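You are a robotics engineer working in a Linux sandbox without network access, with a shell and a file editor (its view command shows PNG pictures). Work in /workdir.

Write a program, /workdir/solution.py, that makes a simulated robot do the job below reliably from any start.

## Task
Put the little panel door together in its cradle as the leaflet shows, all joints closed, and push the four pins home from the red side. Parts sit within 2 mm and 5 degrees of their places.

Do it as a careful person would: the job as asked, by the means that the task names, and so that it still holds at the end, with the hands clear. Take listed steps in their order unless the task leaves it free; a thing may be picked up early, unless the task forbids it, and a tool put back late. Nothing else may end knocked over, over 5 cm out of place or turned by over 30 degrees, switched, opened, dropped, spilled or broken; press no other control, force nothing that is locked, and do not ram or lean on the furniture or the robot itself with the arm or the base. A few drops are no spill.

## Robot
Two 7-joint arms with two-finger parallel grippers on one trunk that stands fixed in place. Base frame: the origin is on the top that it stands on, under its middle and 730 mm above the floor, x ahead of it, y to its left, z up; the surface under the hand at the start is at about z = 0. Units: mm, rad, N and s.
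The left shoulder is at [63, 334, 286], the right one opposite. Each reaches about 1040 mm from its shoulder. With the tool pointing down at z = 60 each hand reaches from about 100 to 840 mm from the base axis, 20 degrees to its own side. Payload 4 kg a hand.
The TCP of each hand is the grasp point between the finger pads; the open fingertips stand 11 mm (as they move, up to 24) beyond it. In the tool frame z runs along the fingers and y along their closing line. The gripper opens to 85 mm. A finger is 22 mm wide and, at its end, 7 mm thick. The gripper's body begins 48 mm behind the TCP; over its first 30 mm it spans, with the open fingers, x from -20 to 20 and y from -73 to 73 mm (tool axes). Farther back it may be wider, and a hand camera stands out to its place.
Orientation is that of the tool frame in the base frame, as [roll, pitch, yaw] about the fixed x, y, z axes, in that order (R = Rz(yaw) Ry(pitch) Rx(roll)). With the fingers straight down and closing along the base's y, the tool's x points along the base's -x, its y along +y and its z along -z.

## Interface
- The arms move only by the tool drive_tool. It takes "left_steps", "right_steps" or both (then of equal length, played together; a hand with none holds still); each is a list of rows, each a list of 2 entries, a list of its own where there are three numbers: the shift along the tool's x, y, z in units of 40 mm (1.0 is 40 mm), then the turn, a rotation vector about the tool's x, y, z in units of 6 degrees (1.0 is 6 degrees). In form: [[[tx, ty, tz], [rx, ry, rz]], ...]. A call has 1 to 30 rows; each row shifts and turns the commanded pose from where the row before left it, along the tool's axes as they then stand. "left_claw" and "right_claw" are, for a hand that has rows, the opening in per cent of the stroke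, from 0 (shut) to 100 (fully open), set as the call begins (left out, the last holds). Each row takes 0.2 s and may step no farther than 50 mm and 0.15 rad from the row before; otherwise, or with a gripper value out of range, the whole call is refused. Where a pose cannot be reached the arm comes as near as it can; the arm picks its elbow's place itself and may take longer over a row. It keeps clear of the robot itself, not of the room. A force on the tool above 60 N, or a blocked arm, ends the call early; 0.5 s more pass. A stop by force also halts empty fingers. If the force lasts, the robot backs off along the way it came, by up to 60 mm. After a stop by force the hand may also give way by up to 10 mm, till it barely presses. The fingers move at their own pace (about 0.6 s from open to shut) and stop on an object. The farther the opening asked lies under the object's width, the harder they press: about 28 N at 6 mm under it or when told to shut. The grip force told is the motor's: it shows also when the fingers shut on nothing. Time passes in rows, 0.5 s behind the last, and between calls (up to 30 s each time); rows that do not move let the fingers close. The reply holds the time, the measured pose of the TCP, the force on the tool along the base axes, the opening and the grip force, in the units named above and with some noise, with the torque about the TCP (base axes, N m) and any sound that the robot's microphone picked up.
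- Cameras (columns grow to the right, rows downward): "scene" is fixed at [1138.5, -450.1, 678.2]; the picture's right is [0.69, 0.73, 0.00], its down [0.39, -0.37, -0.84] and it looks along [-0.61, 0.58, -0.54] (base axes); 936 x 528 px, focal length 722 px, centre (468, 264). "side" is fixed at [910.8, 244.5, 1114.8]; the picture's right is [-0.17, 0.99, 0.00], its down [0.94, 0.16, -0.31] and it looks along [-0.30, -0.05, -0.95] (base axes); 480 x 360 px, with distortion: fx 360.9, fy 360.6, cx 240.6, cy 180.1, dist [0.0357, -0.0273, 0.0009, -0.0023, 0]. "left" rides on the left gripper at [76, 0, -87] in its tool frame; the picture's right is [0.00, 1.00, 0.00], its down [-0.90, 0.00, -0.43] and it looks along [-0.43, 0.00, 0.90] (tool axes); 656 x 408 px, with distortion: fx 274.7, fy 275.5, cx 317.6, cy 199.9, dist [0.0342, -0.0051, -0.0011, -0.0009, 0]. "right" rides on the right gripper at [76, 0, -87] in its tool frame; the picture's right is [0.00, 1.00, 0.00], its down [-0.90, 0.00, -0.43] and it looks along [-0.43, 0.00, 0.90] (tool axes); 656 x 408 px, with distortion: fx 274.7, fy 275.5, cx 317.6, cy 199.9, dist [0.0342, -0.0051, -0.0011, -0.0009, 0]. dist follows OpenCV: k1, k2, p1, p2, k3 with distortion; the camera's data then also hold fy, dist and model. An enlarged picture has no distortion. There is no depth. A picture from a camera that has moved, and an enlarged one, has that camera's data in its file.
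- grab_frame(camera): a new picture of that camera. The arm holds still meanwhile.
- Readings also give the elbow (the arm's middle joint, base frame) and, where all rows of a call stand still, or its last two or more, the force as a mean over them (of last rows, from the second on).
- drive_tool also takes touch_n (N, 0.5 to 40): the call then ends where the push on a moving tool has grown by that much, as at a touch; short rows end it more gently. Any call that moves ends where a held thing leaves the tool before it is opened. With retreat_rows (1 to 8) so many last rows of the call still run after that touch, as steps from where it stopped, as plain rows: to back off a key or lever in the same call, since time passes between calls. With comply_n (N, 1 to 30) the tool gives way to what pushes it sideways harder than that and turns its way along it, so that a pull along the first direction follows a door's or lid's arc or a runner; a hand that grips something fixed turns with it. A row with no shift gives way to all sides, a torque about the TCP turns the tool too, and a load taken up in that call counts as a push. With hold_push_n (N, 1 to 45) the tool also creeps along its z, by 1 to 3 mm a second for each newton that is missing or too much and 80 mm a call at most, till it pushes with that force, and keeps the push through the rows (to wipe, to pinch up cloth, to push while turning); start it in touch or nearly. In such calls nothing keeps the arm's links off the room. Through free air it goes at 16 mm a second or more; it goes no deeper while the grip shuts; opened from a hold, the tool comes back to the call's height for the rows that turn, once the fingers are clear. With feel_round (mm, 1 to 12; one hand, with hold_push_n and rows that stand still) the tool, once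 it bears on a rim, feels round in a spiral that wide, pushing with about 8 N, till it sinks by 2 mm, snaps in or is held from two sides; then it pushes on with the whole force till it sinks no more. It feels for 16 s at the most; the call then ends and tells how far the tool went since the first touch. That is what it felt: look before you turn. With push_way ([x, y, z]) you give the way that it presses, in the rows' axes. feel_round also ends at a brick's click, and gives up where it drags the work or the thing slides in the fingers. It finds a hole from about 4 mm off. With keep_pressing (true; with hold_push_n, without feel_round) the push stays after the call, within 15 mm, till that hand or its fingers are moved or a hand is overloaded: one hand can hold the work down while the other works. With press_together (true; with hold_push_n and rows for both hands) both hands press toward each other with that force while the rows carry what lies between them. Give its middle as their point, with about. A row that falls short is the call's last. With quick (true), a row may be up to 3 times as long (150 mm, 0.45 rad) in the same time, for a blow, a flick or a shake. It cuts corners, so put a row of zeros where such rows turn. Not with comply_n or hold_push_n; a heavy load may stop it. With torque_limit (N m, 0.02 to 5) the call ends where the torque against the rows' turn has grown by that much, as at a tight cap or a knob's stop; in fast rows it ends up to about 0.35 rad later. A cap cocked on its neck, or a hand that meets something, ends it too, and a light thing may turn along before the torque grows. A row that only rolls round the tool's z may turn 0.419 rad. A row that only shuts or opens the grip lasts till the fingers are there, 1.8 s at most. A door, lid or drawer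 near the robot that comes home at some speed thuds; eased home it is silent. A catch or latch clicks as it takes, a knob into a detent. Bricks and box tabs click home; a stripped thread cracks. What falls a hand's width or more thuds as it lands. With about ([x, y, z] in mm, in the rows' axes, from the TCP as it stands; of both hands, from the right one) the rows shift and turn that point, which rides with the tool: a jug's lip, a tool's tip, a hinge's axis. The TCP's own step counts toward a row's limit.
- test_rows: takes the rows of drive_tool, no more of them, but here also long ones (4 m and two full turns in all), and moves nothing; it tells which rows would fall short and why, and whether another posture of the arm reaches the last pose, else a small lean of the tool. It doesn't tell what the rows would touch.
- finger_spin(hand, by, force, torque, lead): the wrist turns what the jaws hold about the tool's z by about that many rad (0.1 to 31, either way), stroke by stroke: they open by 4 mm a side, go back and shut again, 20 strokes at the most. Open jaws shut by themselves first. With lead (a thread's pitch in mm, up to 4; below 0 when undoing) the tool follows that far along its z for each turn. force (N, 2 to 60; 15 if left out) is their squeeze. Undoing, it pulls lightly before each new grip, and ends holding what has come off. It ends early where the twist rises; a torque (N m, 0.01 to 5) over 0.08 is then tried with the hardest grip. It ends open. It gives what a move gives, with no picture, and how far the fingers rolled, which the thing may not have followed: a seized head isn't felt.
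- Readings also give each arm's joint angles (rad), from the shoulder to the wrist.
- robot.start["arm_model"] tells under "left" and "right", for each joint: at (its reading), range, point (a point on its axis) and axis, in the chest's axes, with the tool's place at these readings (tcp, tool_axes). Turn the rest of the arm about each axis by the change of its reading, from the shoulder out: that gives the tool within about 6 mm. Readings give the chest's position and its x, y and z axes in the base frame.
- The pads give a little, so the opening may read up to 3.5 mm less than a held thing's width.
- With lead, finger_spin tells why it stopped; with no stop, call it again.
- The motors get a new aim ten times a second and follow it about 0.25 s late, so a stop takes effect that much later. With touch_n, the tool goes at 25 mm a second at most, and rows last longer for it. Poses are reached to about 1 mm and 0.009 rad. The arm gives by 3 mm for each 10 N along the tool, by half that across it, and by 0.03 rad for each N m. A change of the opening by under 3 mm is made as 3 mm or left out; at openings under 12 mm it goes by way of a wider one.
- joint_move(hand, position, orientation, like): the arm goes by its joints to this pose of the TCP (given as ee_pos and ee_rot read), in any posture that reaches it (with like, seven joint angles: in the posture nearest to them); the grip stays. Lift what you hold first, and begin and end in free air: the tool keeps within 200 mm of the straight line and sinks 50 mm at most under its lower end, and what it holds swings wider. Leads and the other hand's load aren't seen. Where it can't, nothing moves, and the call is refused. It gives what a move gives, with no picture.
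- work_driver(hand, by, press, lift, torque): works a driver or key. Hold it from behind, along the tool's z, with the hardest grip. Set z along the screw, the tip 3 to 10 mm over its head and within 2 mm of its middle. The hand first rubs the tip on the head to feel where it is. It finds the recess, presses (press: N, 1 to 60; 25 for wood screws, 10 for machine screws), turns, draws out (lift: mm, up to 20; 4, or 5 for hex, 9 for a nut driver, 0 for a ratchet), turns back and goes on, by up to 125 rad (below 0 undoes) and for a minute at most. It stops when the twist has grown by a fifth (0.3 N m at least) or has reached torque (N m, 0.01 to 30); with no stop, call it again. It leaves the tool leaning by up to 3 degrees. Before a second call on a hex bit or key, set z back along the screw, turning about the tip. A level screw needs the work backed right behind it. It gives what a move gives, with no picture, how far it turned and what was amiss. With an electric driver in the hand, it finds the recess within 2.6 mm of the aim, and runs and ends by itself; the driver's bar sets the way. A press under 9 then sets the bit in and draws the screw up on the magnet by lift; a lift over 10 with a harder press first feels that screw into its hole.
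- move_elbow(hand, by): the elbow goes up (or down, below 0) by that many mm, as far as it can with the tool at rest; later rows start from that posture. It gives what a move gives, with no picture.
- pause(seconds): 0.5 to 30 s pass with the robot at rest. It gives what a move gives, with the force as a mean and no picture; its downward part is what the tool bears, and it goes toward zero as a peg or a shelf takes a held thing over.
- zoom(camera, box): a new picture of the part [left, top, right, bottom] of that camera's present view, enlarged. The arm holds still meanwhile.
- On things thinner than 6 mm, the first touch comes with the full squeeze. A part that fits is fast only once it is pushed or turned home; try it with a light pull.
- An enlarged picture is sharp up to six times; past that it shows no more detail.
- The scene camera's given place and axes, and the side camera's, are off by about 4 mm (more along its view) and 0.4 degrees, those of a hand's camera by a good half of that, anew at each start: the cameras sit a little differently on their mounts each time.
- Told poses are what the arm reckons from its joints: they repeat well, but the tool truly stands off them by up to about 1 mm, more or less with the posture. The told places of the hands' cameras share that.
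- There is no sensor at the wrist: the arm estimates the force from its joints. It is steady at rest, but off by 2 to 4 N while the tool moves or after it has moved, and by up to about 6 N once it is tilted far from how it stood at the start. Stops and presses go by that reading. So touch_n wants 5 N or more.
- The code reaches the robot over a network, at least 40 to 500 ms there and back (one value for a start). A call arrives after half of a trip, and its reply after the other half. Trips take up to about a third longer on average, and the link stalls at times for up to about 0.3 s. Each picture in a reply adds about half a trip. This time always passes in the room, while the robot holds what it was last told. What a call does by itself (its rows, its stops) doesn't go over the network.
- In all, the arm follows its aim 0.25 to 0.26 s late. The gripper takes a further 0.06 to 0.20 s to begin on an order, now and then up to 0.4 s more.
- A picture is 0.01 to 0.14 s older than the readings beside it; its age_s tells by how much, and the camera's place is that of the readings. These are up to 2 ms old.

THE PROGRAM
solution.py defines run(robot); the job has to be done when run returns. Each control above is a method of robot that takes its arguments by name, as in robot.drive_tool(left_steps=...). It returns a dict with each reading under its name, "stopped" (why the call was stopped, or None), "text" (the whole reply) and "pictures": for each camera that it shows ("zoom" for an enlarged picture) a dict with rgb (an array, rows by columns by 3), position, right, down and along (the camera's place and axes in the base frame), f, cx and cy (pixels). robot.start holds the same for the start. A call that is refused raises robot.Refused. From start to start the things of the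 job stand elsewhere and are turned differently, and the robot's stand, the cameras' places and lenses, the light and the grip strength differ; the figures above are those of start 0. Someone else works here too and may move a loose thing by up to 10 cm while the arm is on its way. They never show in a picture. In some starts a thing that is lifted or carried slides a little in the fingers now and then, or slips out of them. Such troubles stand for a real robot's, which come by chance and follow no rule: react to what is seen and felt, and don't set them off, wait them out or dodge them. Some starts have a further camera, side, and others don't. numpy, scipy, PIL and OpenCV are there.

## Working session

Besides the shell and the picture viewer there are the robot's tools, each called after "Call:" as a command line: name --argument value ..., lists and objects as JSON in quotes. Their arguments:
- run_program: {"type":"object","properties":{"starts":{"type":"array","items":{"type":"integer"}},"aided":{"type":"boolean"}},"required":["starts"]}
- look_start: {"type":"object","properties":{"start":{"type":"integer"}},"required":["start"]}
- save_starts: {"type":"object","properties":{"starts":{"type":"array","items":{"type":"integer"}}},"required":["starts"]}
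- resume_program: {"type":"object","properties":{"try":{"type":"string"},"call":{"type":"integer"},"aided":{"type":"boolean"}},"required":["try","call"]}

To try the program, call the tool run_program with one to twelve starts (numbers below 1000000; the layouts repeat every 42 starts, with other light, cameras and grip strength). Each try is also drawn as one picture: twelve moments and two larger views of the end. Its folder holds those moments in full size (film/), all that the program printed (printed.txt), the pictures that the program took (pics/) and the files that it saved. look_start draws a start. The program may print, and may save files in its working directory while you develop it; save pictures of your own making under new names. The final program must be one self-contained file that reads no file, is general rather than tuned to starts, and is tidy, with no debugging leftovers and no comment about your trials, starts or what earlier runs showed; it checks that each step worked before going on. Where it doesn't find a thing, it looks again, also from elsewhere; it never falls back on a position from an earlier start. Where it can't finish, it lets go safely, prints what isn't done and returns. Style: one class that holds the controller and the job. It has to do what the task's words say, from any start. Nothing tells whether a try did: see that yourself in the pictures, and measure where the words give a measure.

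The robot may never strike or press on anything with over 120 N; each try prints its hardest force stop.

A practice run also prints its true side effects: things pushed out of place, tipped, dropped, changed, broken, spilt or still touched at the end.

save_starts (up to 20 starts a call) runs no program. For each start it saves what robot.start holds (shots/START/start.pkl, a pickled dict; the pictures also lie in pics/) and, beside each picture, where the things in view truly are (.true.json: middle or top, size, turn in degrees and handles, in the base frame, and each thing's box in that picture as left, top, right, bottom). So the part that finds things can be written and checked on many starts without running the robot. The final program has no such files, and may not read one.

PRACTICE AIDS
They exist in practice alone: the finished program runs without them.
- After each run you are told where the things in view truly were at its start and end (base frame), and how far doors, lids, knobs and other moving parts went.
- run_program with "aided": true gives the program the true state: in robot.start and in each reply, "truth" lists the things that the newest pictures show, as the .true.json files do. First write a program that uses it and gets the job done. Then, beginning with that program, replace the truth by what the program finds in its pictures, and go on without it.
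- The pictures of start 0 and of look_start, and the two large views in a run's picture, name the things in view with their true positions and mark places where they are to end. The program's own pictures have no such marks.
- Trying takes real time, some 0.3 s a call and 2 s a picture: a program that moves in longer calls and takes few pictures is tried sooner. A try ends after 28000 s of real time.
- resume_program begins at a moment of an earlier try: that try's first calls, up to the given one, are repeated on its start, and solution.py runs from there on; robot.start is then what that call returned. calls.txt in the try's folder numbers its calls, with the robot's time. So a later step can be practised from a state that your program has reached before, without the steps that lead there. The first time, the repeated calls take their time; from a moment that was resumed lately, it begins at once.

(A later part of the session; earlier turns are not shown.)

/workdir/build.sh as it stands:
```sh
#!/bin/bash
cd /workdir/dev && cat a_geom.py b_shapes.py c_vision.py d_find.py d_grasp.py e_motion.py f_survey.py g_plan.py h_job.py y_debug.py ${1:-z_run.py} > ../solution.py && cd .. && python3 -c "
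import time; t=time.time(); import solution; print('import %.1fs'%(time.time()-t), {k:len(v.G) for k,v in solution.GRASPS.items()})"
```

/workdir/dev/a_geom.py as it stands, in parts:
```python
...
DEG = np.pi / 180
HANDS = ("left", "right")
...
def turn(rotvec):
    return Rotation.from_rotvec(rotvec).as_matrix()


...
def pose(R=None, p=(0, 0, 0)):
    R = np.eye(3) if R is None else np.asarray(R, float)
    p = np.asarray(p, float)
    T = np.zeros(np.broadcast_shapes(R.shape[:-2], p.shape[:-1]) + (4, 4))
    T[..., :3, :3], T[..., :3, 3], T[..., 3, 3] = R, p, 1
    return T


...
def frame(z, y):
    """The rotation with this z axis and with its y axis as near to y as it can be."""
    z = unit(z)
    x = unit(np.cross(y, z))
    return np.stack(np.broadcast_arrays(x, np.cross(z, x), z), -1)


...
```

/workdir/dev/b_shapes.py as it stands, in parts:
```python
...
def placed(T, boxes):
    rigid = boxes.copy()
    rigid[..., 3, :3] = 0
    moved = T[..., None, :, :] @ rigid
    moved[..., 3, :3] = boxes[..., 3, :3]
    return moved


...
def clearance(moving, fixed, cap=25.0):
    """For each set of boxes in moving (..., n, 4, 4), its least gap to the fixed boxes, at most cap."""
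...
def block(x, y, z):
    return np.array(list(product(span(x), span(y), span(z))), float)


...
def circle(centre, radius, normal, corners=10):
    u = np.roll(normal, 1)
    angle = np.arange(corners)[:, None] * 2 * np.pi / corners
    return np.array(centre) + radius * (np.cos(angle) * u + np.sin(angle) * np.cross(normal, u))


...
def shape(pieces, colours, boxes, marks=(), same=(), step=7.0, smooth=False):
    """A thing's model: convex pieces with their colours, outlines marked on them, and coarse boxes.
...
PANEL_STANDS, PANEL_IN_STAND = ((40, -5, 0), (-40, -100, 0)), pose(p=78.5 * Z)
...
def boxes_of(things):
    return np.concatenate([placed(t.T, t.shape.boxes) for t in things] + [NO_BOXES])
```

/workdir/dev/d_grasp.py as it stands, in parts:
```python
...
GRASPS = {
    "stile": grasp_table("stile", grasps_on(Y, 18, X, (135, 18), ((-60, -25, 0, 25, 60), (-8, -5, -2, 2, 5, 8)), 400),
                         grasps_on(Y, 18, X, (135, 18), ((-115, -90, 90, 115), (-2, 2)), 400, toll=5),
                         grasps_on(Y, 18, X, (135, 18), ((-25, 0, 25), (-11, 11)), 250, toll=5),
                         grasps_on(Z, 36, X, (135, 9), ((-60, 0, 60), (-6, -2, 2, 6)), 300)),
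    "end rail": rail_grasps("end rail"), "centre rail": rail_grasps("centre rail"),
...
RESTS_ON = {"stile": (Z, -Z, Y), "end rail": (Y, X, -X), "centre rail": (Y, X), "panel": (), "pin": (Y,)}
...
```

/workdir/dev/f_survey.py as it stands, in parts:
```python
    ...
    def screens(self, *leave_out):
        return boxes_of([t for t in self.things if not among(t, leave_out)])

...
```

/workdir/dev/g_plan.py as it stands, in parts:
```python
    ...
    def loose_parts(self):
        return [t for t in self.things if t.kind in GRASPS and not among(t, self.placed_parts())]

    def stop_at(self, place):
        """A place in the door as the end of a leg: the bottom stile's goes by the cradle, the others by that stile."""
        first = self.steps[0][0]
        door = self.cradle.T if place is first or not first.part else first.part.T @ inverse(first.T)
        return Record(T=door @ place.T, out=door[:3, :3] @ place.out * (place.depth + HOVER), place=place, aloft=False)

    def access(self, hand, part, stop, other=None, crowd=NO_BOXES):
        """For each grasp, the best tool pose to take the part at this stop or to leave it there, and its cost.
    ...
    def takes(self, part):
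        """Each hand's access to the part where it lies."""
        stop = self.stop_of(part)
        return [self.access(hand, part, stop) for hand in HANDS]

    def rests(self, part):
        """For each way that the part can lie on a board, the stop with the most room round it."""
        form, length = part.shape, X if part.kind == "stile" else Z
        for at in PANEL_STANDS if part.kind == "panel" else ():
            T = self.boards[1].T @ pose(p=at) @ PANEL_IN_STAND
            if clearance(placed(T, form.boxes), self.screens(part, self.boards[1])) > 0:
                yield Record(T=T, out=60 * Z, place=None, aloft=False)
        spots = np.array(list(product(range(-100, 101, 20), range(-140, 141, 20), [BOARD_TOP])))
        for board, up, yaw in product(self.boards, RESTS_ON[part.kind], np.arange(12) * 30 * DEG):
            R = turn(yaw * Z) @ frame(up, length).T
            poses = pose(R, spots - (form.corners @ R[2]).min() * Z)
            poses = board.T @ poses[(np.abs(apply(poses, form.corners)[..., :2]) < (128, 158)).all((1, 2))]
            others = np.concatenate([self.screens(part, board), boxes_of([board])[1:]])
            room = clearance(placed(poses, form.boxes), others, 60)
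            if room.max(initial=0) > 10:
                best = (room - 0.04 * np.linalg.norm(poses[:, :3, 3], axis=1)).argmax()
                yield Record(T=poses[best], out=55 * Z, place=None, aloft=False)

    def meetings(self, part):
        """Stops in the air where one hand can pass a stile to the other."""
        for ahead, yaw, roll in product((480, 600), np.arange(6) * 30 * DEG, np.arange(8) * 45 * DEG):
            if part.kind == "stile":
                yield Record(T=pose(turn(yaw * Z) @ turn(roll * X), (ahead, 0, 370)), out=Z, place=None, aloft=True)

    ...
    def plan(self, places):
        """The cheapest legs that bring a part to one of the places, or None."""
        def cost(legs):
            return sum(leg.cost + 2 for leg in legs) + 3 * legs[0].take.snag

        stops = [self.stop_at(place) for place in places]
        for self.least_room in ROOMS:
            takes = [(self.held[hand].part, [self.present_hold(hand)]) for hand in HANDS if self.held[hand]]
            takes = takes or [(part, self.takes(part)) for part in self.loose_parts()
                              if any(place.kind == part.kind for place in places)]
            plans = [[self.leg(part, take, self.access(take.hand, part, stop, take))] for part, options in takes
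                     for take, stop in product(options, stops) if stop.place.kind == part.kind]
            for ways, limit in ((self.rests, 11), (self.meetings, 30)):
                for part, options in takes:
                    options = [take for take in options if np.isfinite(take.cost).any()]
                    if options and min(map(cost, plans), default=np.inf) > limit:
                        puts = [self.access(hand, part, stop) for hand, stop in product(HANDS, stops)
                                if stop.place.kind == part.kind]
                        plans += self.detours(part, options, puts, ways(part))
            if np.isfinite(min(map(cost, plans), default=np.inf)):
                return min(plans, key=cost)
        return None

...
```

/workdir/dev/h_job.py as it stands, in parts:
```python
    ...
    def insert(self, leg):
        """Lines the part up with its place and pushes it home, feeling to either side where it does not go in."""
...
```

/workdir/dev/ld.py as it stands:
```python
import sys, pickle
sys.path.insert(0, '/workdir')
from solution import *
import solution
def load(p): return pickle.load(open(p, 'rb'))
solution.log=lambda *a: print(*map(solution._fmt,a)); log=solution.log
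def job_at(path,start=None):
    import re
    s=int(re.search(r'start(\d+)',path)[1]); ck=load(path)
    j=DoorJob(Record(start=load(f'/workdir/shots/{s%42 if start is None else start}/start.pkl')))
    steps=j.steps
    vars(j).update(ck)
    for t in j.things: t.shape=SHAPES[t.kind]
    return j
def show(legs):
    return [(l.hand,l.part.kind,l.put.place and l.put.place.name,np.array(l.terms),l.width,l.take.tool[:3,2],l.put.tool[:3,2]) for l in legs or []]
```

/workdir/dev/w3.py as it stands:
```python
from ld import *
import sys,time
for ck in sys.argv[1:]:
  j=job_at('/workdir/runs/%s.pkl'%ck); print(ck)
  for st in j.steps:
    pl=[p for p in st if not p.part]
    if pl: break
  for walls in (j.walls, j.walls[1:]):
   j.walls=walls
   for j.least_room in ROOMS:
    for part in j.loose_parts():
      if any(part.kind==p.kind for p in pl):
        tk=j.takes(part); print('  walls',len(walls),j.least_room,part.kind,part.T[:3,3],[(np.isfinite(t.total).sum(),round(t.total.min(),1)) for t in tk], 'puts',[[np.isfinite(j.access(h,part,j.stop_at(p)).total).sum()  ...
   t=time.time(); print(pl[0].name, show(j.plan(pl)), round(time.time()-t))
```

```bash
cd /workdir; ls runs | tail -15; ls runs/018_start10 | head -100 | tr '\n' ' '; grep -nE "PLAN|SLIPPED|FAILED|TRUTH-OFF|CHECK" runs/018_start10/log.txt | cut -c1-220
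```

```text
014_start7
014_start9
015_start22
016_start0
017_start22
018_start10
018_start14
018_start2
018_start22
018_start3
018_start4
018_start5
018_start6
018_start7
018_start8
board_046.pkl board_065.pkl calls.txt ck_116.pkl ck_168.pkl ck_221.pkl ck_274.pkl ck_309.pkl ck_351.pkl ck_383.pkl ck_423.pkl ck_461.pkl ck_496.pkl ck_531.pkl ck_580.pkl ck_630.pkl ck_680.pkl ck_731.pkl ck_769.pkl ck_810.pkl ck_847.pkl ck_85.pkl ck_888.pkl ck_937.pkl film film.png hover_088.pkl hover_091.pkl hover_119.pkl hover_122.pkl hover_135.pkl hover_138.pkl hover_173.pkl hover_176.pkl hover_193.pkl hover_196.pkl hover_225.pkl hover_228.pkl hover_247.pkl hover_250.pkl hover_280.pkl hover_283.pkl hover_315.pkl hover_318.pkl hover_355.pkl hover_358.pkl hover_387.pkl hover_390.pkl hover_427.pkl hover_464.pkl hover_499.pkl hover_534.pkl hover_584.pkl hover_634.pkl hover_684.pkl hover_735.pkl hover_772.pkl hover_813.pkl hover_850.pkl hover_891.pkl log.txt o_088_hover.jpg o_091_hover.jpg o_119_hover.jpg o_122_hover.jpg o_135_hover.jpg o_138_hover.jpg o_152_far.jpg o_152_own.jpg o_155_far.jpg o_155_own.jpg o_164_far.jpg o_164_own.jpg o_168_far.jpg o_168_own.jpg o_173_hover.jpg o_176_hover.jpg o_193_hover.jpg o_196_hover.jpg o_206_far.jpg o_206_own.jpg o_209_far.jpg o_209_own.jpg o_217_far.jpg o_217_own.jpg o_221_far.jpg o_221_own.jpg o_225_hover.jpg o_228_hover.jpg o_247_hover.jpg o_250_hover.jpg o_280_hover.jpg o_283_hover.jpg o_294_far.jpg o_294_own.jpg o_297_far.jpg o_297_own.jpg o_305_far.jpg o_305_own.jpg o_309_far.jpg 36:85 CHECKPOINT survey 222.10
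37:85 PLAN bottom stile ((left bottom stile [1.8 0.0 2.8] 18 [0.0 0.0 -1.0] [0.0 -0.0 -1.0])) 0.80 222.10
44:98 FAILED stile
45:98 SLIPPED stile [564.3 9.8 92.3] 0.00
46:99 TRUTH-OFF oak stile [559.0 -42.0 18.0] -174.00 90 69.77
52:116 CHECKPOINT bottom stile 289.60
53:116 PLAN bottom stile ((left None [0.6 0.0 0.2] 18 [0.0 0.0 -1.0] [0.0 -1.0 0.0]) (right bottom stile [2.4 0.1 2.8] 18 [0.0 1.0 -0.0] [0.0 -0.0 -1.0])) 0.80 289.60
83:168 CHECKPOINT bottom stile 380.90
84:168 PLAN centre rail ((left None [1.2 0.8 0.8] 36.00 [-0.0 -0.0 -1.0] [0.0 0.0 -1.0]) (left second end rail [0.3 1.7 0.8] 36.00 [0.2 0.1 -1.0] [0.7 -0.6 -0.3])) 0.80 380.90
117:221 CHECKPOINT centre rail 493.10
118:221 PLAN centre rail ((left None [0.1 1.0 0.7] 36.00 [0.0 -0.0 -1.0] [0.0 0.0 -1.0]) (left centre rail [0.5 4.0 0.1] 36.00 [0.9 -0.0 -0.5] [0.4 -0.3 -0.9])) 0.80 493.10
132:256 FAILED centre rail
133:256 SLIPPED centre rail [512.0 -124.4 73.4] 0.00
134:257 TRUTH-OFF oak centre rail [526.0 -122.0 18.0] 90.00 90 57.15
140:274 CHECKPOINT centre rail 612.40
141:274 PLAN centre rail ((left centre rail [0.5 3.0 0.1] 36.00 [0.9 0.0 -0.5] [0.4 -0.3 -0.9])) 0.80 612.40
167:309 CHECKPOINT centre rail 674.10
168:309 PLAN first end rail ((right first end rail [8.2 4.3 2.3] 19.70 [0.1 0.5 -0.9] [-0.6 0.6 -0.5])) 0.80 674.10
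200:351 CHECKPOINT first end rail 754.70
201:351 PLAN first panel ((left first panel [0.0 0.0 0.0] 13.80 [-0.0 -0.0 -1.0] [0.0 0.0 -1.0])) 0.80 754.70
226:383 CHECKPOINT first panel 819.30
227:383 PLAN second panel ((left second panel [0.0 0.0 0.0] 13.80 [-0.0 0.0 -1.0] [0.0 -0.0 -1.0])) 0.80 819.30
234:398 FAILED panel
235:398 SLIPPED panel [616.2 351.3 301.4] 0.00
236:399 TRUTH-OFF raised walnut panel [604.0 430.0 36.0] -37.00 81 277.11
252:423 CHECKPOINT second panel 891.80
253:423 PLAN second panel ((left second panel [0.0 0.0 0.0] 13.80 [0.0 -0.0 -1.0] [0.0 -0.0 -1.0])) 0.80 891.80
255:427 FAILED panel
272:461 CHECKPOINT second panel 973.40
273:461 PLAN second panel ((left second panel [0.0 0.0 0.0] 13.80 [-0.0 0.0 -1.0] [0.0 -0.0 -1.0])) 0.80 973.40
275:464 FAILED panel
292:496 CHECKPOINT second panel 1053.70
293:496 PLAN second panel ((left second panel [0.0 0.0 0.0] 13.80 [-0.0 -0.0 -1.0] [0.0 -0.0 -1.0])) 0.80 1053.70
295:499 FAILED panel
312:531 CHECKPOINT second panel 1134.50
313:531 PLAN second panel ((left second panel [0.0 0.0 0.0] 13.80 [-0.0 0.0 -1.0] [0.0 -0.0 -1.0])) 0.80 1134.50
315:534 FAILED panel
338:580 CHECKPOINT second panel 1250.30
339:580 PLAN second panel ((left second panel [0.0 0.0 0.0] 13.80 [0.0 -0.0 -1.0] [0.0 -0.0 -1.0])) 0.80 1250.30
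341:584 FAILED panel
364:630 CHECKPOINT second panel 1365.90
365:630 PLAN second panel ((left second panel [0.0 0.0 0.0] 13.80 [0.0 -0.0 -1.0] [0.0 -0.0 -1.0])) 0.80 1365.90
367:634 FAILED panel
390:680 CHECKPOINT second panel 1481.80
391:680 PLAN second panel ((left second panel [0.0 0.0 0.0] 13.80 [0.0 -0.0 -1.0] [0.0 -0.0 -1.0])) 0.80 1481.80
393:684 FAILED panel
416:731 CHECKPOINT second panel 1596.00
417:731 PLAN second panel ((left second panel [0.0 0.0 0.0] 13.80 [0.0 -0.0 -1.0] [0.0 -0.0 -1.0])) 0.80 1596.00
419:735 FAILED panel
436:769 CHECKPOINT second panel 1675.30
437:769 PLAN second panel ((left second panel [0.0 0.0 0.0] 13.80 [-0.0 -0.0 -1.0] [0.0 -0.0 -1.0])) 0.80 1675.30
439:772 FAILED panel
459:810 CHECKPOINT second panel 1768.90
460:810 PLAN second panel ((left second panel [0.0 0.0 0.0] 13.80 [-0.0 0.0 -1.0] [0.0 -0.0 -1.0])) 0.80 1768.90
462:813 FAILED panel
479:847 CHECKPOINT second panel 1847.10
480:847 PLAN second panel ((left second panel [0.0 0.0 0.0] 13.80 [-0.0 -0.0 -1.0] [0.0 -0.0 -1.0])) 0.80 1847.10
482:850 FAILED panel
502:888 CHECKPOINT second panel 1942.10
503:888 PLAN second panel ((left second panel [0.0 0.0 0.0] 13.80 [-0.0 -0.0 -1.0] [0.0 -0.0 -1.0])) 0.80 1942.10
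505:891 FAILED panel
528:937 CHECKPOINT second panel 2054.80
```

View /workdir/start0/pics/000_scene.png

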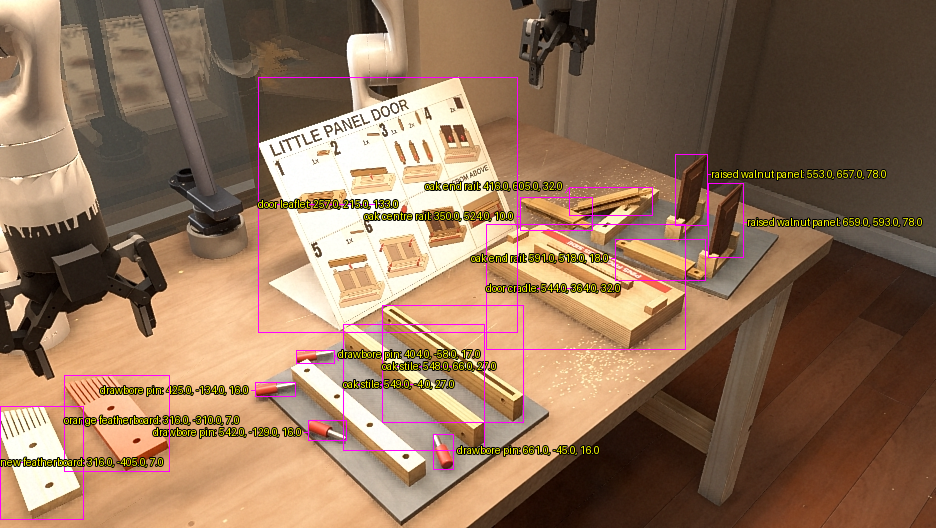

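```bash
cd /workdir/dev && cp -r ../dev ../bak/dev_$(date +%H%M) && time python3 w3.py 018_start14/ck_161 018_start22/ck_281 018_start5/ck_243 018_start8/ck_186 2>&1 | grep -v "walls 2" | cut -c1-250; grep -E "found|gone" ../runs/018_start7/log.txt | cut -c1-120 | head -30; grep -E "closed" ../runs/018_start10/log.txt | cut -c1-120
```

```text
018_start14/ck_161
  walls 3 0.8 end rail [347.96 640.94  14.23] [(281, 0.3), (0, inf)] puts [[355, 386], [372, 0]]
  walls 3 0.8 end rail [712.76 577.73  18.  ] [(8, 9.2), (0, inf)] puts [[355, 386], [372, 0]]
  walls 3 -1.5 end rail [347.96 640.94  14.23] [(302, 0.3), (0, inf)] puts [[356, 389], [374, 0]]
  walls 3 -1.5 end rail [712.76 577.73  18.  ] [(14, 9.2), (0, inf)] puts [[356, 389], [374, 0]]
first end rail [] 8
first end rail [] 8
018_start22/ck_281
  walls 3 0.8 end rail [643.09 170.86  27.69] [(48, 1.2), (46, 1.1)] puts [[168, 363]]
  walls 3 -1.5 end rail [643.09 170.86  27.69] [(65, 1.2), (66, 1.1)] puts [[169, 364]]
second end rail [] 3
second end rail [] 3
018_start5/ck_243
  walls 3 0.8 centre rail [663.16 402.87  15.14] [(0, inf), (0, inf)] puts [[187, 235]]
  walls 3 -1.5 centre rail [663.16 402.87  15.14] [(1, 16.3), (0, inf)] puts [[188, 237]]
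centre rail [] 1
centre rail [] 1
018_start8/ck_186
  walls 3 0.8 end rail [849.93 345.11  17.6 ] [(0, inf), (0, inf)] puts [[347, 235]]
  walls 3 -1.5 end rail [849.93 345.11  17.6 ] [(0, inf), (0, inf)] puts [[350, 237]]
first end rail [] 0
first end rail [] 0
32 found stile [600.4 -142.4 27.7] 0.85 1026.27 0.74
32 found stile [549.2 -109.5 27.6] 0.88 561.76 0.72
32 found pin [504.1 -255.9 27.1] 0.76 87.18 0.79
32 found pin [617.0 -256.9 26.6] 0.76 82.38 0.76
32 found pin [688.0 -225.6 16.3] 0.76 107.01 0.66
32 found pin [691.4 -180.8 16.9] 0.79 105.85 0.53
51 found panel [555.3 532.3 77.5] 0.66 522.37 0.88
51 found panel [646.4 448.4 77.9] 0.66 500.28 0.93
51 found centre rail [362.9 392.6 52.1] 0.81 600.72 0.53
56 found centre rail [559.5 625.4 16.1] 0.81 542.01 0.71
62 found centre rail [404.6 556.4 18.0] 0.74 486.90 0.72
113 REFUSED joint_move it found no way there; nothing moved
116 REFUSED joint_move it found no way there; nothing moved
163 found centre rail [558.2 625.2 15.0] 0.84 559.67 0.79
282 REFUSED joint_move it found no way there; nothing moved
374 found pin [537.8 314.6 26.9] 0.78 90.70 0.43
390 REFUSED joint_move it found no way there; nothing moved
464 found pin [410.9 -85.5 16.3] 0.82 127.60 0.68
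551 found pin [992.7 1255.7 41.7] 0.61 12.85 0.43
630 found pin [576.8 318.7 48.5] 0.51 15.66 0.42
696 found pin [533.2 211.0 46.2] 0.53 46.51 0.20
96 closed [-0.3 0.0 0.0][-0.3 0.3 0.1] 17.90 [1.4 1.5 0.7]
127 closed [-0.2 0.6 0.8][0.0 0.1 0.3] 17.90 [0.1 0.0 -0.5]
143 closed [-0.0 1.2 0.1][-0.2 -0.2 0.2] 17.90 [-1.4 1.4 -0.8]
181 closed [-1.2 -0.7 1.2][-0.2 0.2 0.2] 35.90 [-0.1 -0.6 0.1]
201 closed [-1.1 0.1 -1.0][0.2 0.2 0.2] 35.90 [0.9 -0.2 0.8]
233 closed [0.5 -0.0 0.2][0.4 0.1 -0.0] 35.90 [0.7 0.7 -0.1]
255 closed [-0.8 0.1 0.0][0.3 -0.3 -0.0] 35.90 [-1.4 -0.6 1.4]
288 closed [-0.2 0.3 0.0][0.4 -0.2 0.3] 35.90 [-1.9 -0.9 0.4]
324 closed [1.4 0.7 2.1][-0.1 -0.0 0.1] 19.50 [-0.7 1.0 0.4]
363 closed [-0.6 0.1 1.1][-0.4 0.0 -0.1] 14.00 [0.3 0.5 0.8]
395 closed [-0.5 0.3 -0.4][0.3 0.0 -0.2] 14.00 [0.8 1.4 -0.5]
real	0m32.694s
user	0m32.256s
sys	0m0.279s
```

```bash
cd /workdir/dev && cat > top.py <<'EOF'
from ld import *
def top(j, extra=(), size=520, lo=(50,-450), span=1300):
    im=np.full((size,size,3),255,np.uint8); k=size/span
    def px(p): return np.int32(np.c_[size-(p[:,1]-lo[1])*k, size-(p[:,0]-lo[0]+150)*k]*8)
    B=[(b,(0,0,200) if t.kind in GRASPS else (90,90,90)) for t in j.things for b in boxes_of([t])]+[(b,(0,160,0)) for b in extra]
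    for b,c in B:
        pts=block(*b[3,:3])@b[:3,:3].T+b[:3,3]
        cv2.polylines(im,[cv2.convexHull(px(pts))],True,c,1,cv2.LINE_AA,3)
    for h in HANDS: cv2.circle(im,tuple(px(j.arms[h].shoulder[None])[0]),40,(200,0,0),-1,cv2.LINE_AA,3)
    return im
if __name__=="__main__":
    ims=[top(job_at('/workdir/runs/%s.pkl'%c)) for c in sys.argv[1:]]
    cv2.imwrite('/tmp/top.png',np.vstack([np.hstack(ims[i:i+2]) for i in range(0,len(ims),2)]))
EOF
python3 top.py 018_start14/ck_161 018_start22/ck_281 018_start5/ck_243 018_start8/ck_186
```

```text
(no output)
```

View /tmp/top.png

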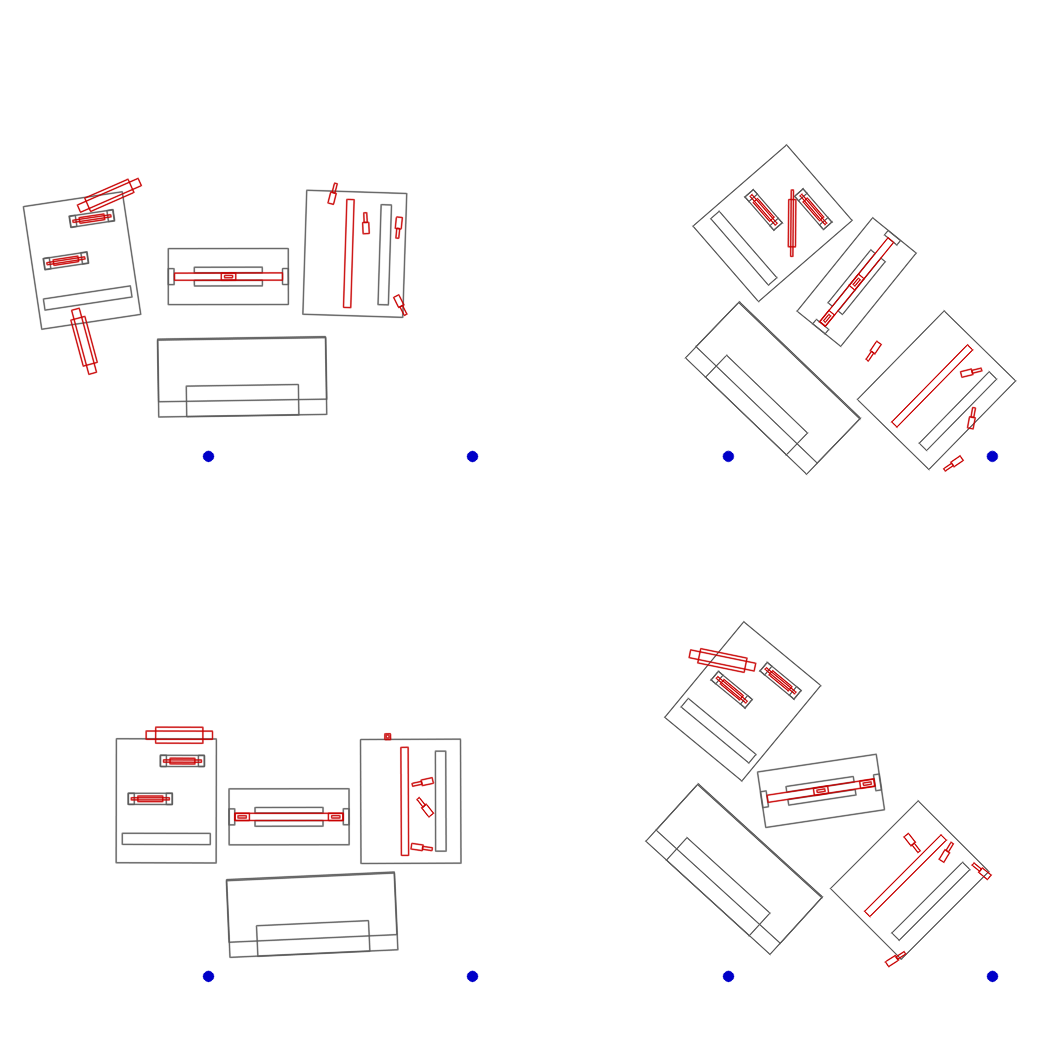

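```bash
cd /workdir/dev && cat > /tmp/dis.py <<'EOF'
import json,glob,numpy as np
for s in range(28):
    rows={}
    for f in glob.glob(f'/workdir/shots/{s}/pics/*.true.json'):
        d=json.load(open(f)); d=d if isinstance(d,list) else d.get('things',d)
        for t in d: rows[(t['name'],tuple(t.get('centre',t.get('top'))))]=t
    L=[t for t in rows.values() if 'leaflet' in t['name']][0]
    c=np.array(L.get('centre',L.get('top')))[:2]; 
    C=[t for t in rows.values() if 'cradle' in t['name']][0]
    d=np.array(C.get('centre',C.get('top')))[:2]-c; a=np.round(np.arctan2(d[1],d[0])/np.pi*4-0.0)*np.pi/4
    a=-np.pi/4 if s in (2,8,12,22) else 0
    R=np.array([[np.cos(a),np.sin(a)],[-np.sin(a),np.cos(a)]])
    print(s,c,[(t['name'][:14],(R@(np.array(t.get('centre',t.get('top')))[:2]-c)).astype(int).tolist(),t['size']) for t in rows.values() if not any(k in t['name'] for k in ('rail','stile','pin','panel','leaflet','cradle'))])
EOF
python3 /tmp/dis.py | cut -c1-230
```

```text
0 [257. 215.] [('orange feather', [59, -525], [198.0, 54.0, 14.0]), ('black star kno', [158, -720], [43.0, 38.0, 27.0]), ('new featherboa', [59, -620], [198.0, 54.0, 14.0])]
1 [262. 191.] []
2 [236. 230.] []
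3 [261. 194.] []
4 [253. 267.] []Traceback (most recent call last):
  File "/tmp/dis.py", line 7, in <module>
    L=[t for t in rows.values() if 'leaflet' in t['name']][0]
      ~~~~~~~~~~~~~~~~~~~~~~~~~~~~~~~~~~~~~~~~~~~~~~~~~~~~^^^
IndexError: list index out of range
```

```bash
cd /workdir/dev && sed -i "s/    L=\[t for t in rows.values() if 'leaflet' in t\['name'\]\]\[0\]/    L=([t for t in rows.values() if 'leaflet' in t['name']]+[{'centre':[260,200]}])[0]/; s/    C=\[t.*/    C=L/" /tmp/dis.py && python3 /tmp/dis.py 2>&1| cut -c1-260; cat ../mont.py
```

```text
0 [257. 215.] [('orange feather', [59, -525], [198.0, 54.0, 14.0]), ('black star kno', [158, -720], [43.0, 38.0, 27.0]), ('new featherboa', [59, -620], [198.0, 54.0, 14.0])]
1 [262. 191.] []
2 [236. 230.] []
3 [261. 194.] []
4 [253. 267.] []
5 [260 200] [('orange feather', [6, -660], [198.0, 54.0, 14.0]), ('new featherboa', [6, -755], [198.0, 54.0, 14.0])]
6 [253. 213.] [('orange feather', [63, -573], [198.0, 54.0, 14.0])]
7 [252. 209.] [('orange feather', [64, -619], [198.0, 54.0, 14.0]), ('new featherboa', [64, -714], [198.0, 54.0, 14.0])]
8 [326. 319.] []
9 [271. 215.] []
10 [261. 235.] []
11 [263. 177.] []
12 [294. 270.] []
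13 [254. 221.] []
14 [260. 246.] [('orange feather', [56, -556], [198.0, 54.0, 14.0])]
15 [260. 196.] [('orange feather', [56, -606], [198.0, 54.0, 14.0])]
16 [262. 117.] []
17 [284. 227.] [('orange feather', [32, -637], [198.0, 54.0, 14.0])]
18 [260 200] [('orange feather', [56, -560], [198.0, 54.0, 14.0]), ('new featherboa', [56, -655], [198.0, 54.0, 14.0]), ('black star kno', [155, -755], [43.0, 38.0, 27.0])]
19 [253. 174.] [('orange feather', [63, -584], [198.0, 54.0, 14.0]), ('new featherboa', [63, -679], [198.0, 54.0, 14.0])]
20 [262. 165.] [('orange feather', [54, -575], [198.0, 54.0, 14.0])]
21 [270. 229.] []
22 [260 200] []
23 [261. 221.] []
24 [256. 175.] [('orange feather', [60, -585], [198.0, 54.0, 14.0])]
25 [268. 160.] []
26 [263. 110.] [('orange feather', [53, -520], [198.0, 54.0, 14.0]), ('new featherboa', [53, -615], [198.0, 54.0, 14.0])]
27 [256. 236.] [('orange feather', [60, -596], [198.0, 54.0, 14.0])]
import sys
from PIL import Image, ImageDraw
out=sys.argv[1]; cols=int(sys.argv[2]); fs=sys.argv[3:]
import os; fs=[f for f in fs if os.path.exists(f)]
ims=[Image.open(f).convert('RGB') for f in fs]
w,h=ims[0].size
sc=min(1,1970/(w*cols)); w,h=int(w*sc),int(h*sc)
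W=Image.new('RGB',(w*cols,h*((len(ims)+cols-1)//cols)))
for i,(im,f) in enumerate(zip(ims,fs)):
    im=im.resize((w,h)); ImageDraw.Draw(im).text((3,3),f.split('/')[-1],fill=(0,255,255))
    W.paste(im,((i%cols)*w,(i//cols)*h))
W.save(out)
```

```bash
cd /workdir/dev && python3 - <<'EOF'
s=open('g_plan.py').read()
a=s.index("    def rests(self, part):"); b=s.index("    def meetings(self, part):")
s=s[:a]+'''    def rests(self, part, others=0):
        """For each way that the part can lie on a board or its rack, the roomiest stop, or so many other free ones."""
        form, length, rng = part.shape, X if part.kind == "stile" else Z, np.random.default_rng(0)
        for at in PANEL_STANDS if part.kind == "panel" and not others else ():
            T = self.boards[1].T @ pose(p=at) @ PANEL_IN_STAND
            if clearance(placed(T, form.boxes), self.screens(part, self.boards[1])) > 0:
                yield Record(T=T, out=60 * Z, place=None, aloft=False)
        levels = (0,) if part.kind == "pin" else (0, 1)
        for board, level, up, yaw in product(self.boards, levels, RESTS_ON[part.kind], np.arange(12) * 30 * DEG):
            R, under = turn(yaw * Z) @ frame(up, length).T, board.shape.boxes[level]
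            slack = under[3, :2] - 12 - 0.45 * form.radius * np.abs(R @ length)[:2]
            if slack.min() < 0:
                continue
            spots = list(product(*(np.linspace(-s, s, 1 + int(s / 10)) for s in slack), [under[3, 2]]))
            poses = board.T @ pose(R, under[:3, 3] + spots - (form.corners @ R[2]).min() * Z)
            around = np.concatenate([self.screens(part, board), boxes_of([board])[level + 1:]])
            room = clearance(placed(poses, form.boxes), around, 60)
            free = np.nonzero(room > 10)[0]
            best = free[np.argsort(0.04 * np.linalg.norm(poses[free, :3, 3], axis=1) - room[free])]
            for i in rng.permutation(best[1:])[:others] if others else best[:1]:
                yield Record(T=poses[i], out=55 * Z, place=None, aloft=False)

'''+s[b:]
s=s.replace("for ways, limit in ((self.rests, 11), (self.meetings, 30)):","for ways, limit in ((self.rests, 11), (self.meetings, 30), (lambda part: self.rests(part, 4), 30)):")
open('g_plan.py','w').write(s)
EOF
cat > w3.py <<'EOF'
from ld import *
import sys,time
for ck in sys.argv[1:]:
  j=job_at('/workdir/runs/%s.pkl'%ck); print(ck)
  pl=next([p for p in st if not p.part] for st in j.steps if any(not p.part for p in st))
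  t=time.time(); L=j.plan(pl); print('  ',pl[0].name, show(L), [l.put.T[:3,3] for l in L or []], j.least_room, round(time.time()-t))
EOF
cd .. && ./build.sh && cd dev && time python3 w3.py 018_start14/ck_161 018_start22/ck_281 018_start10/ck_168 018_start10/ck_116 018_start10/ck_309 2>&1 | cut -c1-450
```

```text
import 1.9s {'stile': 756, 'end rail': 1168, 'centre rail': 584, 'panel': 104, 'pin': 712}
018_start14/ck_161
   first end rail [('left', 'end rail', None, array([0.09, 0.2 , 0.72]), 36.0, array([ 0.08,  0.01, -1.  ]), array([-0.,  0., -1.])), ('left', 'end rail', 'first end rail', array([0.03, 1.32, 0.28]), 36.0, array([ 0.87, -0.03, -0.5 ]), array([ 0.5 ,  0.  , -0.87]))] [array([ 553.35, -111.51,   43.96]), array([509.84, 162.7 , 133.42])] 0.8 2
018_start22/ck_281
   second end rail [] [] -1.5 10
018_start10/ck_168
   centre rail [('left', 'end rail', None, array([1.21, 0.84, 0.72]), 36.0, array([-0.01, -0.01, -1.  ]), array([-0., -0., -1.])), ('right', 'end rail', 'first end rail', array([0.09, 2.26, 0.  ]), 36.0, array([ 0.06,  0.86, -0.5 ]), array([ 0.38, -0.33, -0.87]))] [array([474.91, 472.47,  45.79]), array([457.94,  92.28, 135.  ])] 0.8 7
018_start10/ck_116
   bottom stile [('left', 'stile', None, array([0.62, 0.  , 0.15]), 18, array([ 0.,  0., -1.]), array([ 0., -1.,  0.])), ('right', 'stile', 'bottom stile', array([2.42, 0.05, 2.8 ]), 18, array([ 0.,  1., -0.]), array([ 0., -0., -1.]))] [array([480.,   0., 370.]), array([534.79, 179.69,  59.34])] 0.8 6
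018_start10/ck_309
   first end rail [('left', 'end rail', None, array([7.01, 2.06, 0.  ]), 19.7, array([ 0.01, -0.  , -1.  ]), array([ 0.,  0., -1.])), ('left', 'end rail', 'first end rail', array([0.  , 2.03, 0.75]), 36.0, array([ 0.87, -0.02, -0.5 ]), array([ 0.37, -0.33, -0.87]))] [array([ 474.77, -199.7 ,   44.53]), array([456.77,  94.18, 136.42])] 0.8 2
real	0m29.688s
user	0m29.658s
sys	0m0.134s
```

```bash
cd /workdir/dev && cat > /tmp/q.py <<'EOF'
import sys; sys.path.insert(0,'/workdir/dev')
from ld import *
j=job_at('/workdir/runs/018_start22/ck_281.pkl')
pl=[p for p in j.steps[1] if not p.part][0]
part=[t for t in j.loose_parts() if t.kind=='end rail'][0]
print(part.T)
T=GRASPS['end rail']
for h in HANDS:
    a=j.access(h,part,j.stop_at(pl))
    ok=np.isfinite(a.total)
    print(h,'put',Counter((w,tuple(np.round(G[:3,2],1)+0)) for w,G in zip(T.width[ok],T.G[ok]) if w==18))
for a in j.takes(part):
    ok=np.isfinite(a.total)
    print(a.hand,'take',Counter((w,tuple(np.round(G[:3,2],1)+0)) for w,G in zip(T.width[ok],T.G[ok])))
EOF
python3 /tmp/q.py
```

```text
0 [257. 215.] [('orange feather', [59, -525], [198.0, 54.0, 14.0]), ('black star kno', [158, -720], [43.0, 38.0, 27.0]), ('new featherboa', [59, -620], [198.0, 54.0, 14.0])]
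1 [262. 191.] []
2 [236. 230.] []
3 [261. 194.] []
4 [253. 267.] []
5 [260 200] [('orange feather', [6, -660], [198.0, 54.0, 14.0]), ('new featherboa', [6, -755], [198.0, 54.0, 14.0])]
6 [253. 213.] [('orange feather', [63, -573], [198.0, 54.0, 14.0])]
7 [252. 209.] [('orange feather', [64, -619], [198.0, 54.0, 14.0]), ('new featherboa', [64, -714], [198.0, 54.0, 14.0])]
8 [326. 319.] []
9 [271. 215.] []
10 [261. 235.] []
11 [263. 177.] []
12 [294. 270.] []
13 [254. 221.] []
14 [260. 246.] [('orange feather', [56, -556], [198.0, 54.0, 14.0])]
15 [260. 196.] [('orange feather', [56, -606], [198.0, 54.0, 14.0])]
16 [262. 117.] []
17 [284. 227.] [('orange feather', [32, -637], [198.0, 54.0, 14.0])]
18 [260 200] [('orange feather', [56, -560], [198.0, 54.0, 14.0]), ('new featherboa', [56, -655], [198.0, 54.0, 14.0]), ('black star kno', [155, -755], [43.0, 38.0, 27.0])]
19 [253. 174.] [('orange feather', [63, -584], [198.0, 54.0, 14.0]), ('new featherboa', [63, -679], [198.0, 54.0, 14.0])]
20 [262. 165.] [('orange feather', [54, -575], [198.0, 54.0, 14.0])]
21 [270. 229.] []
22 [260 200] []
23 [261. 221.] []
24 [256. 175.] [('orange feather', [60, -585], [198.0, 54.0, 14.0])]
25 [268. 160.] []
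26 [263. 110.] [('orange feather', [53, -520], [198.0, 54.0, 14.0]), ('new featherboa', [53, -615], [198.0, 54.0, 14.0])]
27 [256. 236.] [('orange feather', [60, -596], [198.0, 54.0, 14.0])]Traceback (most recent call last):
  File "/tmp/q.py", line 2, in <module>
    from ld import *
  File "/workdir/dev/ld.py", line 3, in <module>
    from solution import *
  File "/workdir/solution.py", line 11, in <module>
    from scipy.sparse.csgraph import dijkstra
    from scipy._lib import _pep440
    from scipy._lib._testutils import PytestTester
    import inspect
    for k, v in dis.COMPILER_FLAG_NAMES.items():
                ^^^^^^^^^^^^^^^^^^^^^^^
AttributeError: module 'dis' has no attribute 'COMPILER_FLAG_NAMES' (consider renaming '/tmp/dis.py' since it has the same name as the standard library module named 'dis' and prevents importing that standard library module)
```

```bash
mv /tmp/dis.py /tmp/distract.py; rm -rf /tmp/__pycache__; cd /workdir/dev && python3 /tmp/q.py | sed 's/np.float64//g'
```

```text
[[ -0.     0.01   1.   643.09]
 [  0.     1.    -0.01 170.86]
 [ -1.     0.    -0.    27.69]
 [  0.     0.     0.     1.  ]]
left put Counter({(18.0, (-0.3, 0.0, -1.0)): 18, (18.0, (-0.5, 0.0, -0.9)): 13, (18.0, (0.0, 0.0, 1.0)): 7})
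right put Counter({(18.0, (0.3, 0.0, 1.0)): 18, (18.0, (-0.3, 0.0, -1.0)): 18, (18.0, (0.0, 0.0, 1.0)): 16, (18.0, (-0.5, 0.0, -0.9)): 13})
left take Counter({(18.0, (1.0, 0.0, 0.3)): 18, (18.0, (0.9, 0.0, 0.5)): 12, (18.0, (0.7, 0.0, 0.7)): 11, (18.0, (1.0, 0.0, 0.0)): 7})
right take Counter({(18.0, (0.7, 0.0, 0.7)): 16, (18.0, (1.0, 0.0, 0.3)): 16, (18.0, (0.9, 0.0, 0.5)): 12, (18.0, (0.5, 0.0, 0.9)): 2})
```

```bash
cd /workdir && ls runs/018_start10 | grep -E "search" | tr '\n' ' '; sed -n 234,256p runs/018_start10/log.txt | cut -c1-200; cat runs/018_start10/printed.txt | tail -5; cd dev; cat > /tmp/q.py <<'EOF'
import sys; sys.path.insert(0,'/workdir/dev')
from ld import *
import glob
f=sorted(glob.glob('/workdir/runs/018_start10/search_4*.pkl'))[0]
views,known,spot=load(f); print(f,len(views),spot)
cv2.imwrite('/tmp/v.png',np.vstack([np.hstack([v.rgb for v in (views*2)[i:i+3]]) for i in (0,3)])[...,::-1])
EOF
python3 /tmp/q.py
```

```text
search_112.pkl search_270.pkl search_417.pkl search_423.pkl search_438.pkl search_444.pkl search_451.pkl search_457.pkl search_461.pkl search_474.pkl search_480.pkl search_486.pkl search_492.pkl search_496.pkl search_509.pkl search_515.pkl search_521.pkl search_527.pkl search_531.pkl search_544.pkl search_550.pkl search_556.pkl search_562.pkl search_566.pkl search_572.pkl search_580.pkl search_594.pkl search_600.pkl search_606.pkl search_612.pkl search_616.pkl search_622.pkl search_630.pkl search_644.pkl search_650.pkl search_656.pkl search_662.pkl search_666.pkl search_672.pkl search_680.pkl search_695.pkl search_701.pkl search_707.pkl search_713.pkl search_717.pkl search_723.pkl search_731.pkl search_745.pkl search_751.pkl search_758.pkl search_765.pkl search_769.pkl search_782.pkl search_788.pkl search_794.pkl search_800.pkl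 search_804.pkl search_810.pkl search_823.pkl search_829.pkl search_836.pkl search_843.pkl search_847.pkl search_860.pkl search_866.pkl search_872.pkl search_878.pkl search_882.pkl search_888.pkl search_901.pkl search_907.pkl search_913.pkl search_919.pkl search_923.pkl search_929.pkl search_937.pkl 398 FAILED panel
398 SLIPPED panel [616.2 351.3 301.4] 0.00
399 TRUTH-OFF raised walnut panel [604.0 430.0 36.0] -37.00 81 277.11
402   door [0.7 -0.0 0.2][0.0 -0.0 -0.1] (0.68 260.28) False
402   scene [-0.7 -0.1 -0.1][-0.0 0.0 0.1] 0.75 1031.39
402   part [0.0 0.0 0.0][0.0 0.0 0.0] ((0.39 44.28) (0.18 109.35))
402 RESULT second panel 0.33 0.00 ([0.0 0.0] [0.0 0.0]) st[1,0,57]/0 ra[118,0,134]/180 ra[1,0,134]/180 ra[-117,-1,134]/180 pa[-57,0,134]/0
405   door [-0.4 0.3 -1.0][0.1 0.1 0.0] (0.68 760.89) False
405   scene [0.4 -0.2 1.0][-0.1 -0.1 -0.0] 0.75 1023.60
405   part [0.0 0.0 0.0][0.0 0.0 0.0] ((0.20 86.14) (0.18 109.31))
405 RESULT second panel 0.37 0.00 ([0.0 0.0] [0.0 0.0]) st[1,0,57]/0 ra[118,0,134]/180 ra[1,0,134]/180 ra[-117,0,134]/180 pa[-57,1,134]/0
405 search left [574.1 223.9 0.0] Counter({'panel': 1})
417 panel 0.34 66.44 -0.43
417 panel 0.20 117.88 -0.27
417 search left [558.2 88.2 1.0] Counter({'panel': 1})
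423 panel 0.35 82.87 -0.46
423 panel 0.22 133.36 -0.31
423 found panel [577.3 524.8 80.6] 0.35 82.87 -0.46
423 CHECKPOINT second panel 891.80
423 PLAN second panel ((left second panel [0.0 0.0 0.0] 13.80 [0.0 -0.0 -1.0] [0.0 -0.0 -1.0])) 0.80 891.80
427 hover panel [0.0 0.0 0.0][0.0 0.0 0.0] 0.37 131.55 -0.54
427 FAILED panel
427 search left [577.3 524.8 0.0] Counter({'panel': 1})
Stopped: the second panel does not go in. Not done: second panel, top stile, first lower pin, second lower pin, first upper pin, second upper pin
/workdir/runs/018_start10/search_417.pkl 5 [574.08 223.89   0.  ]
```

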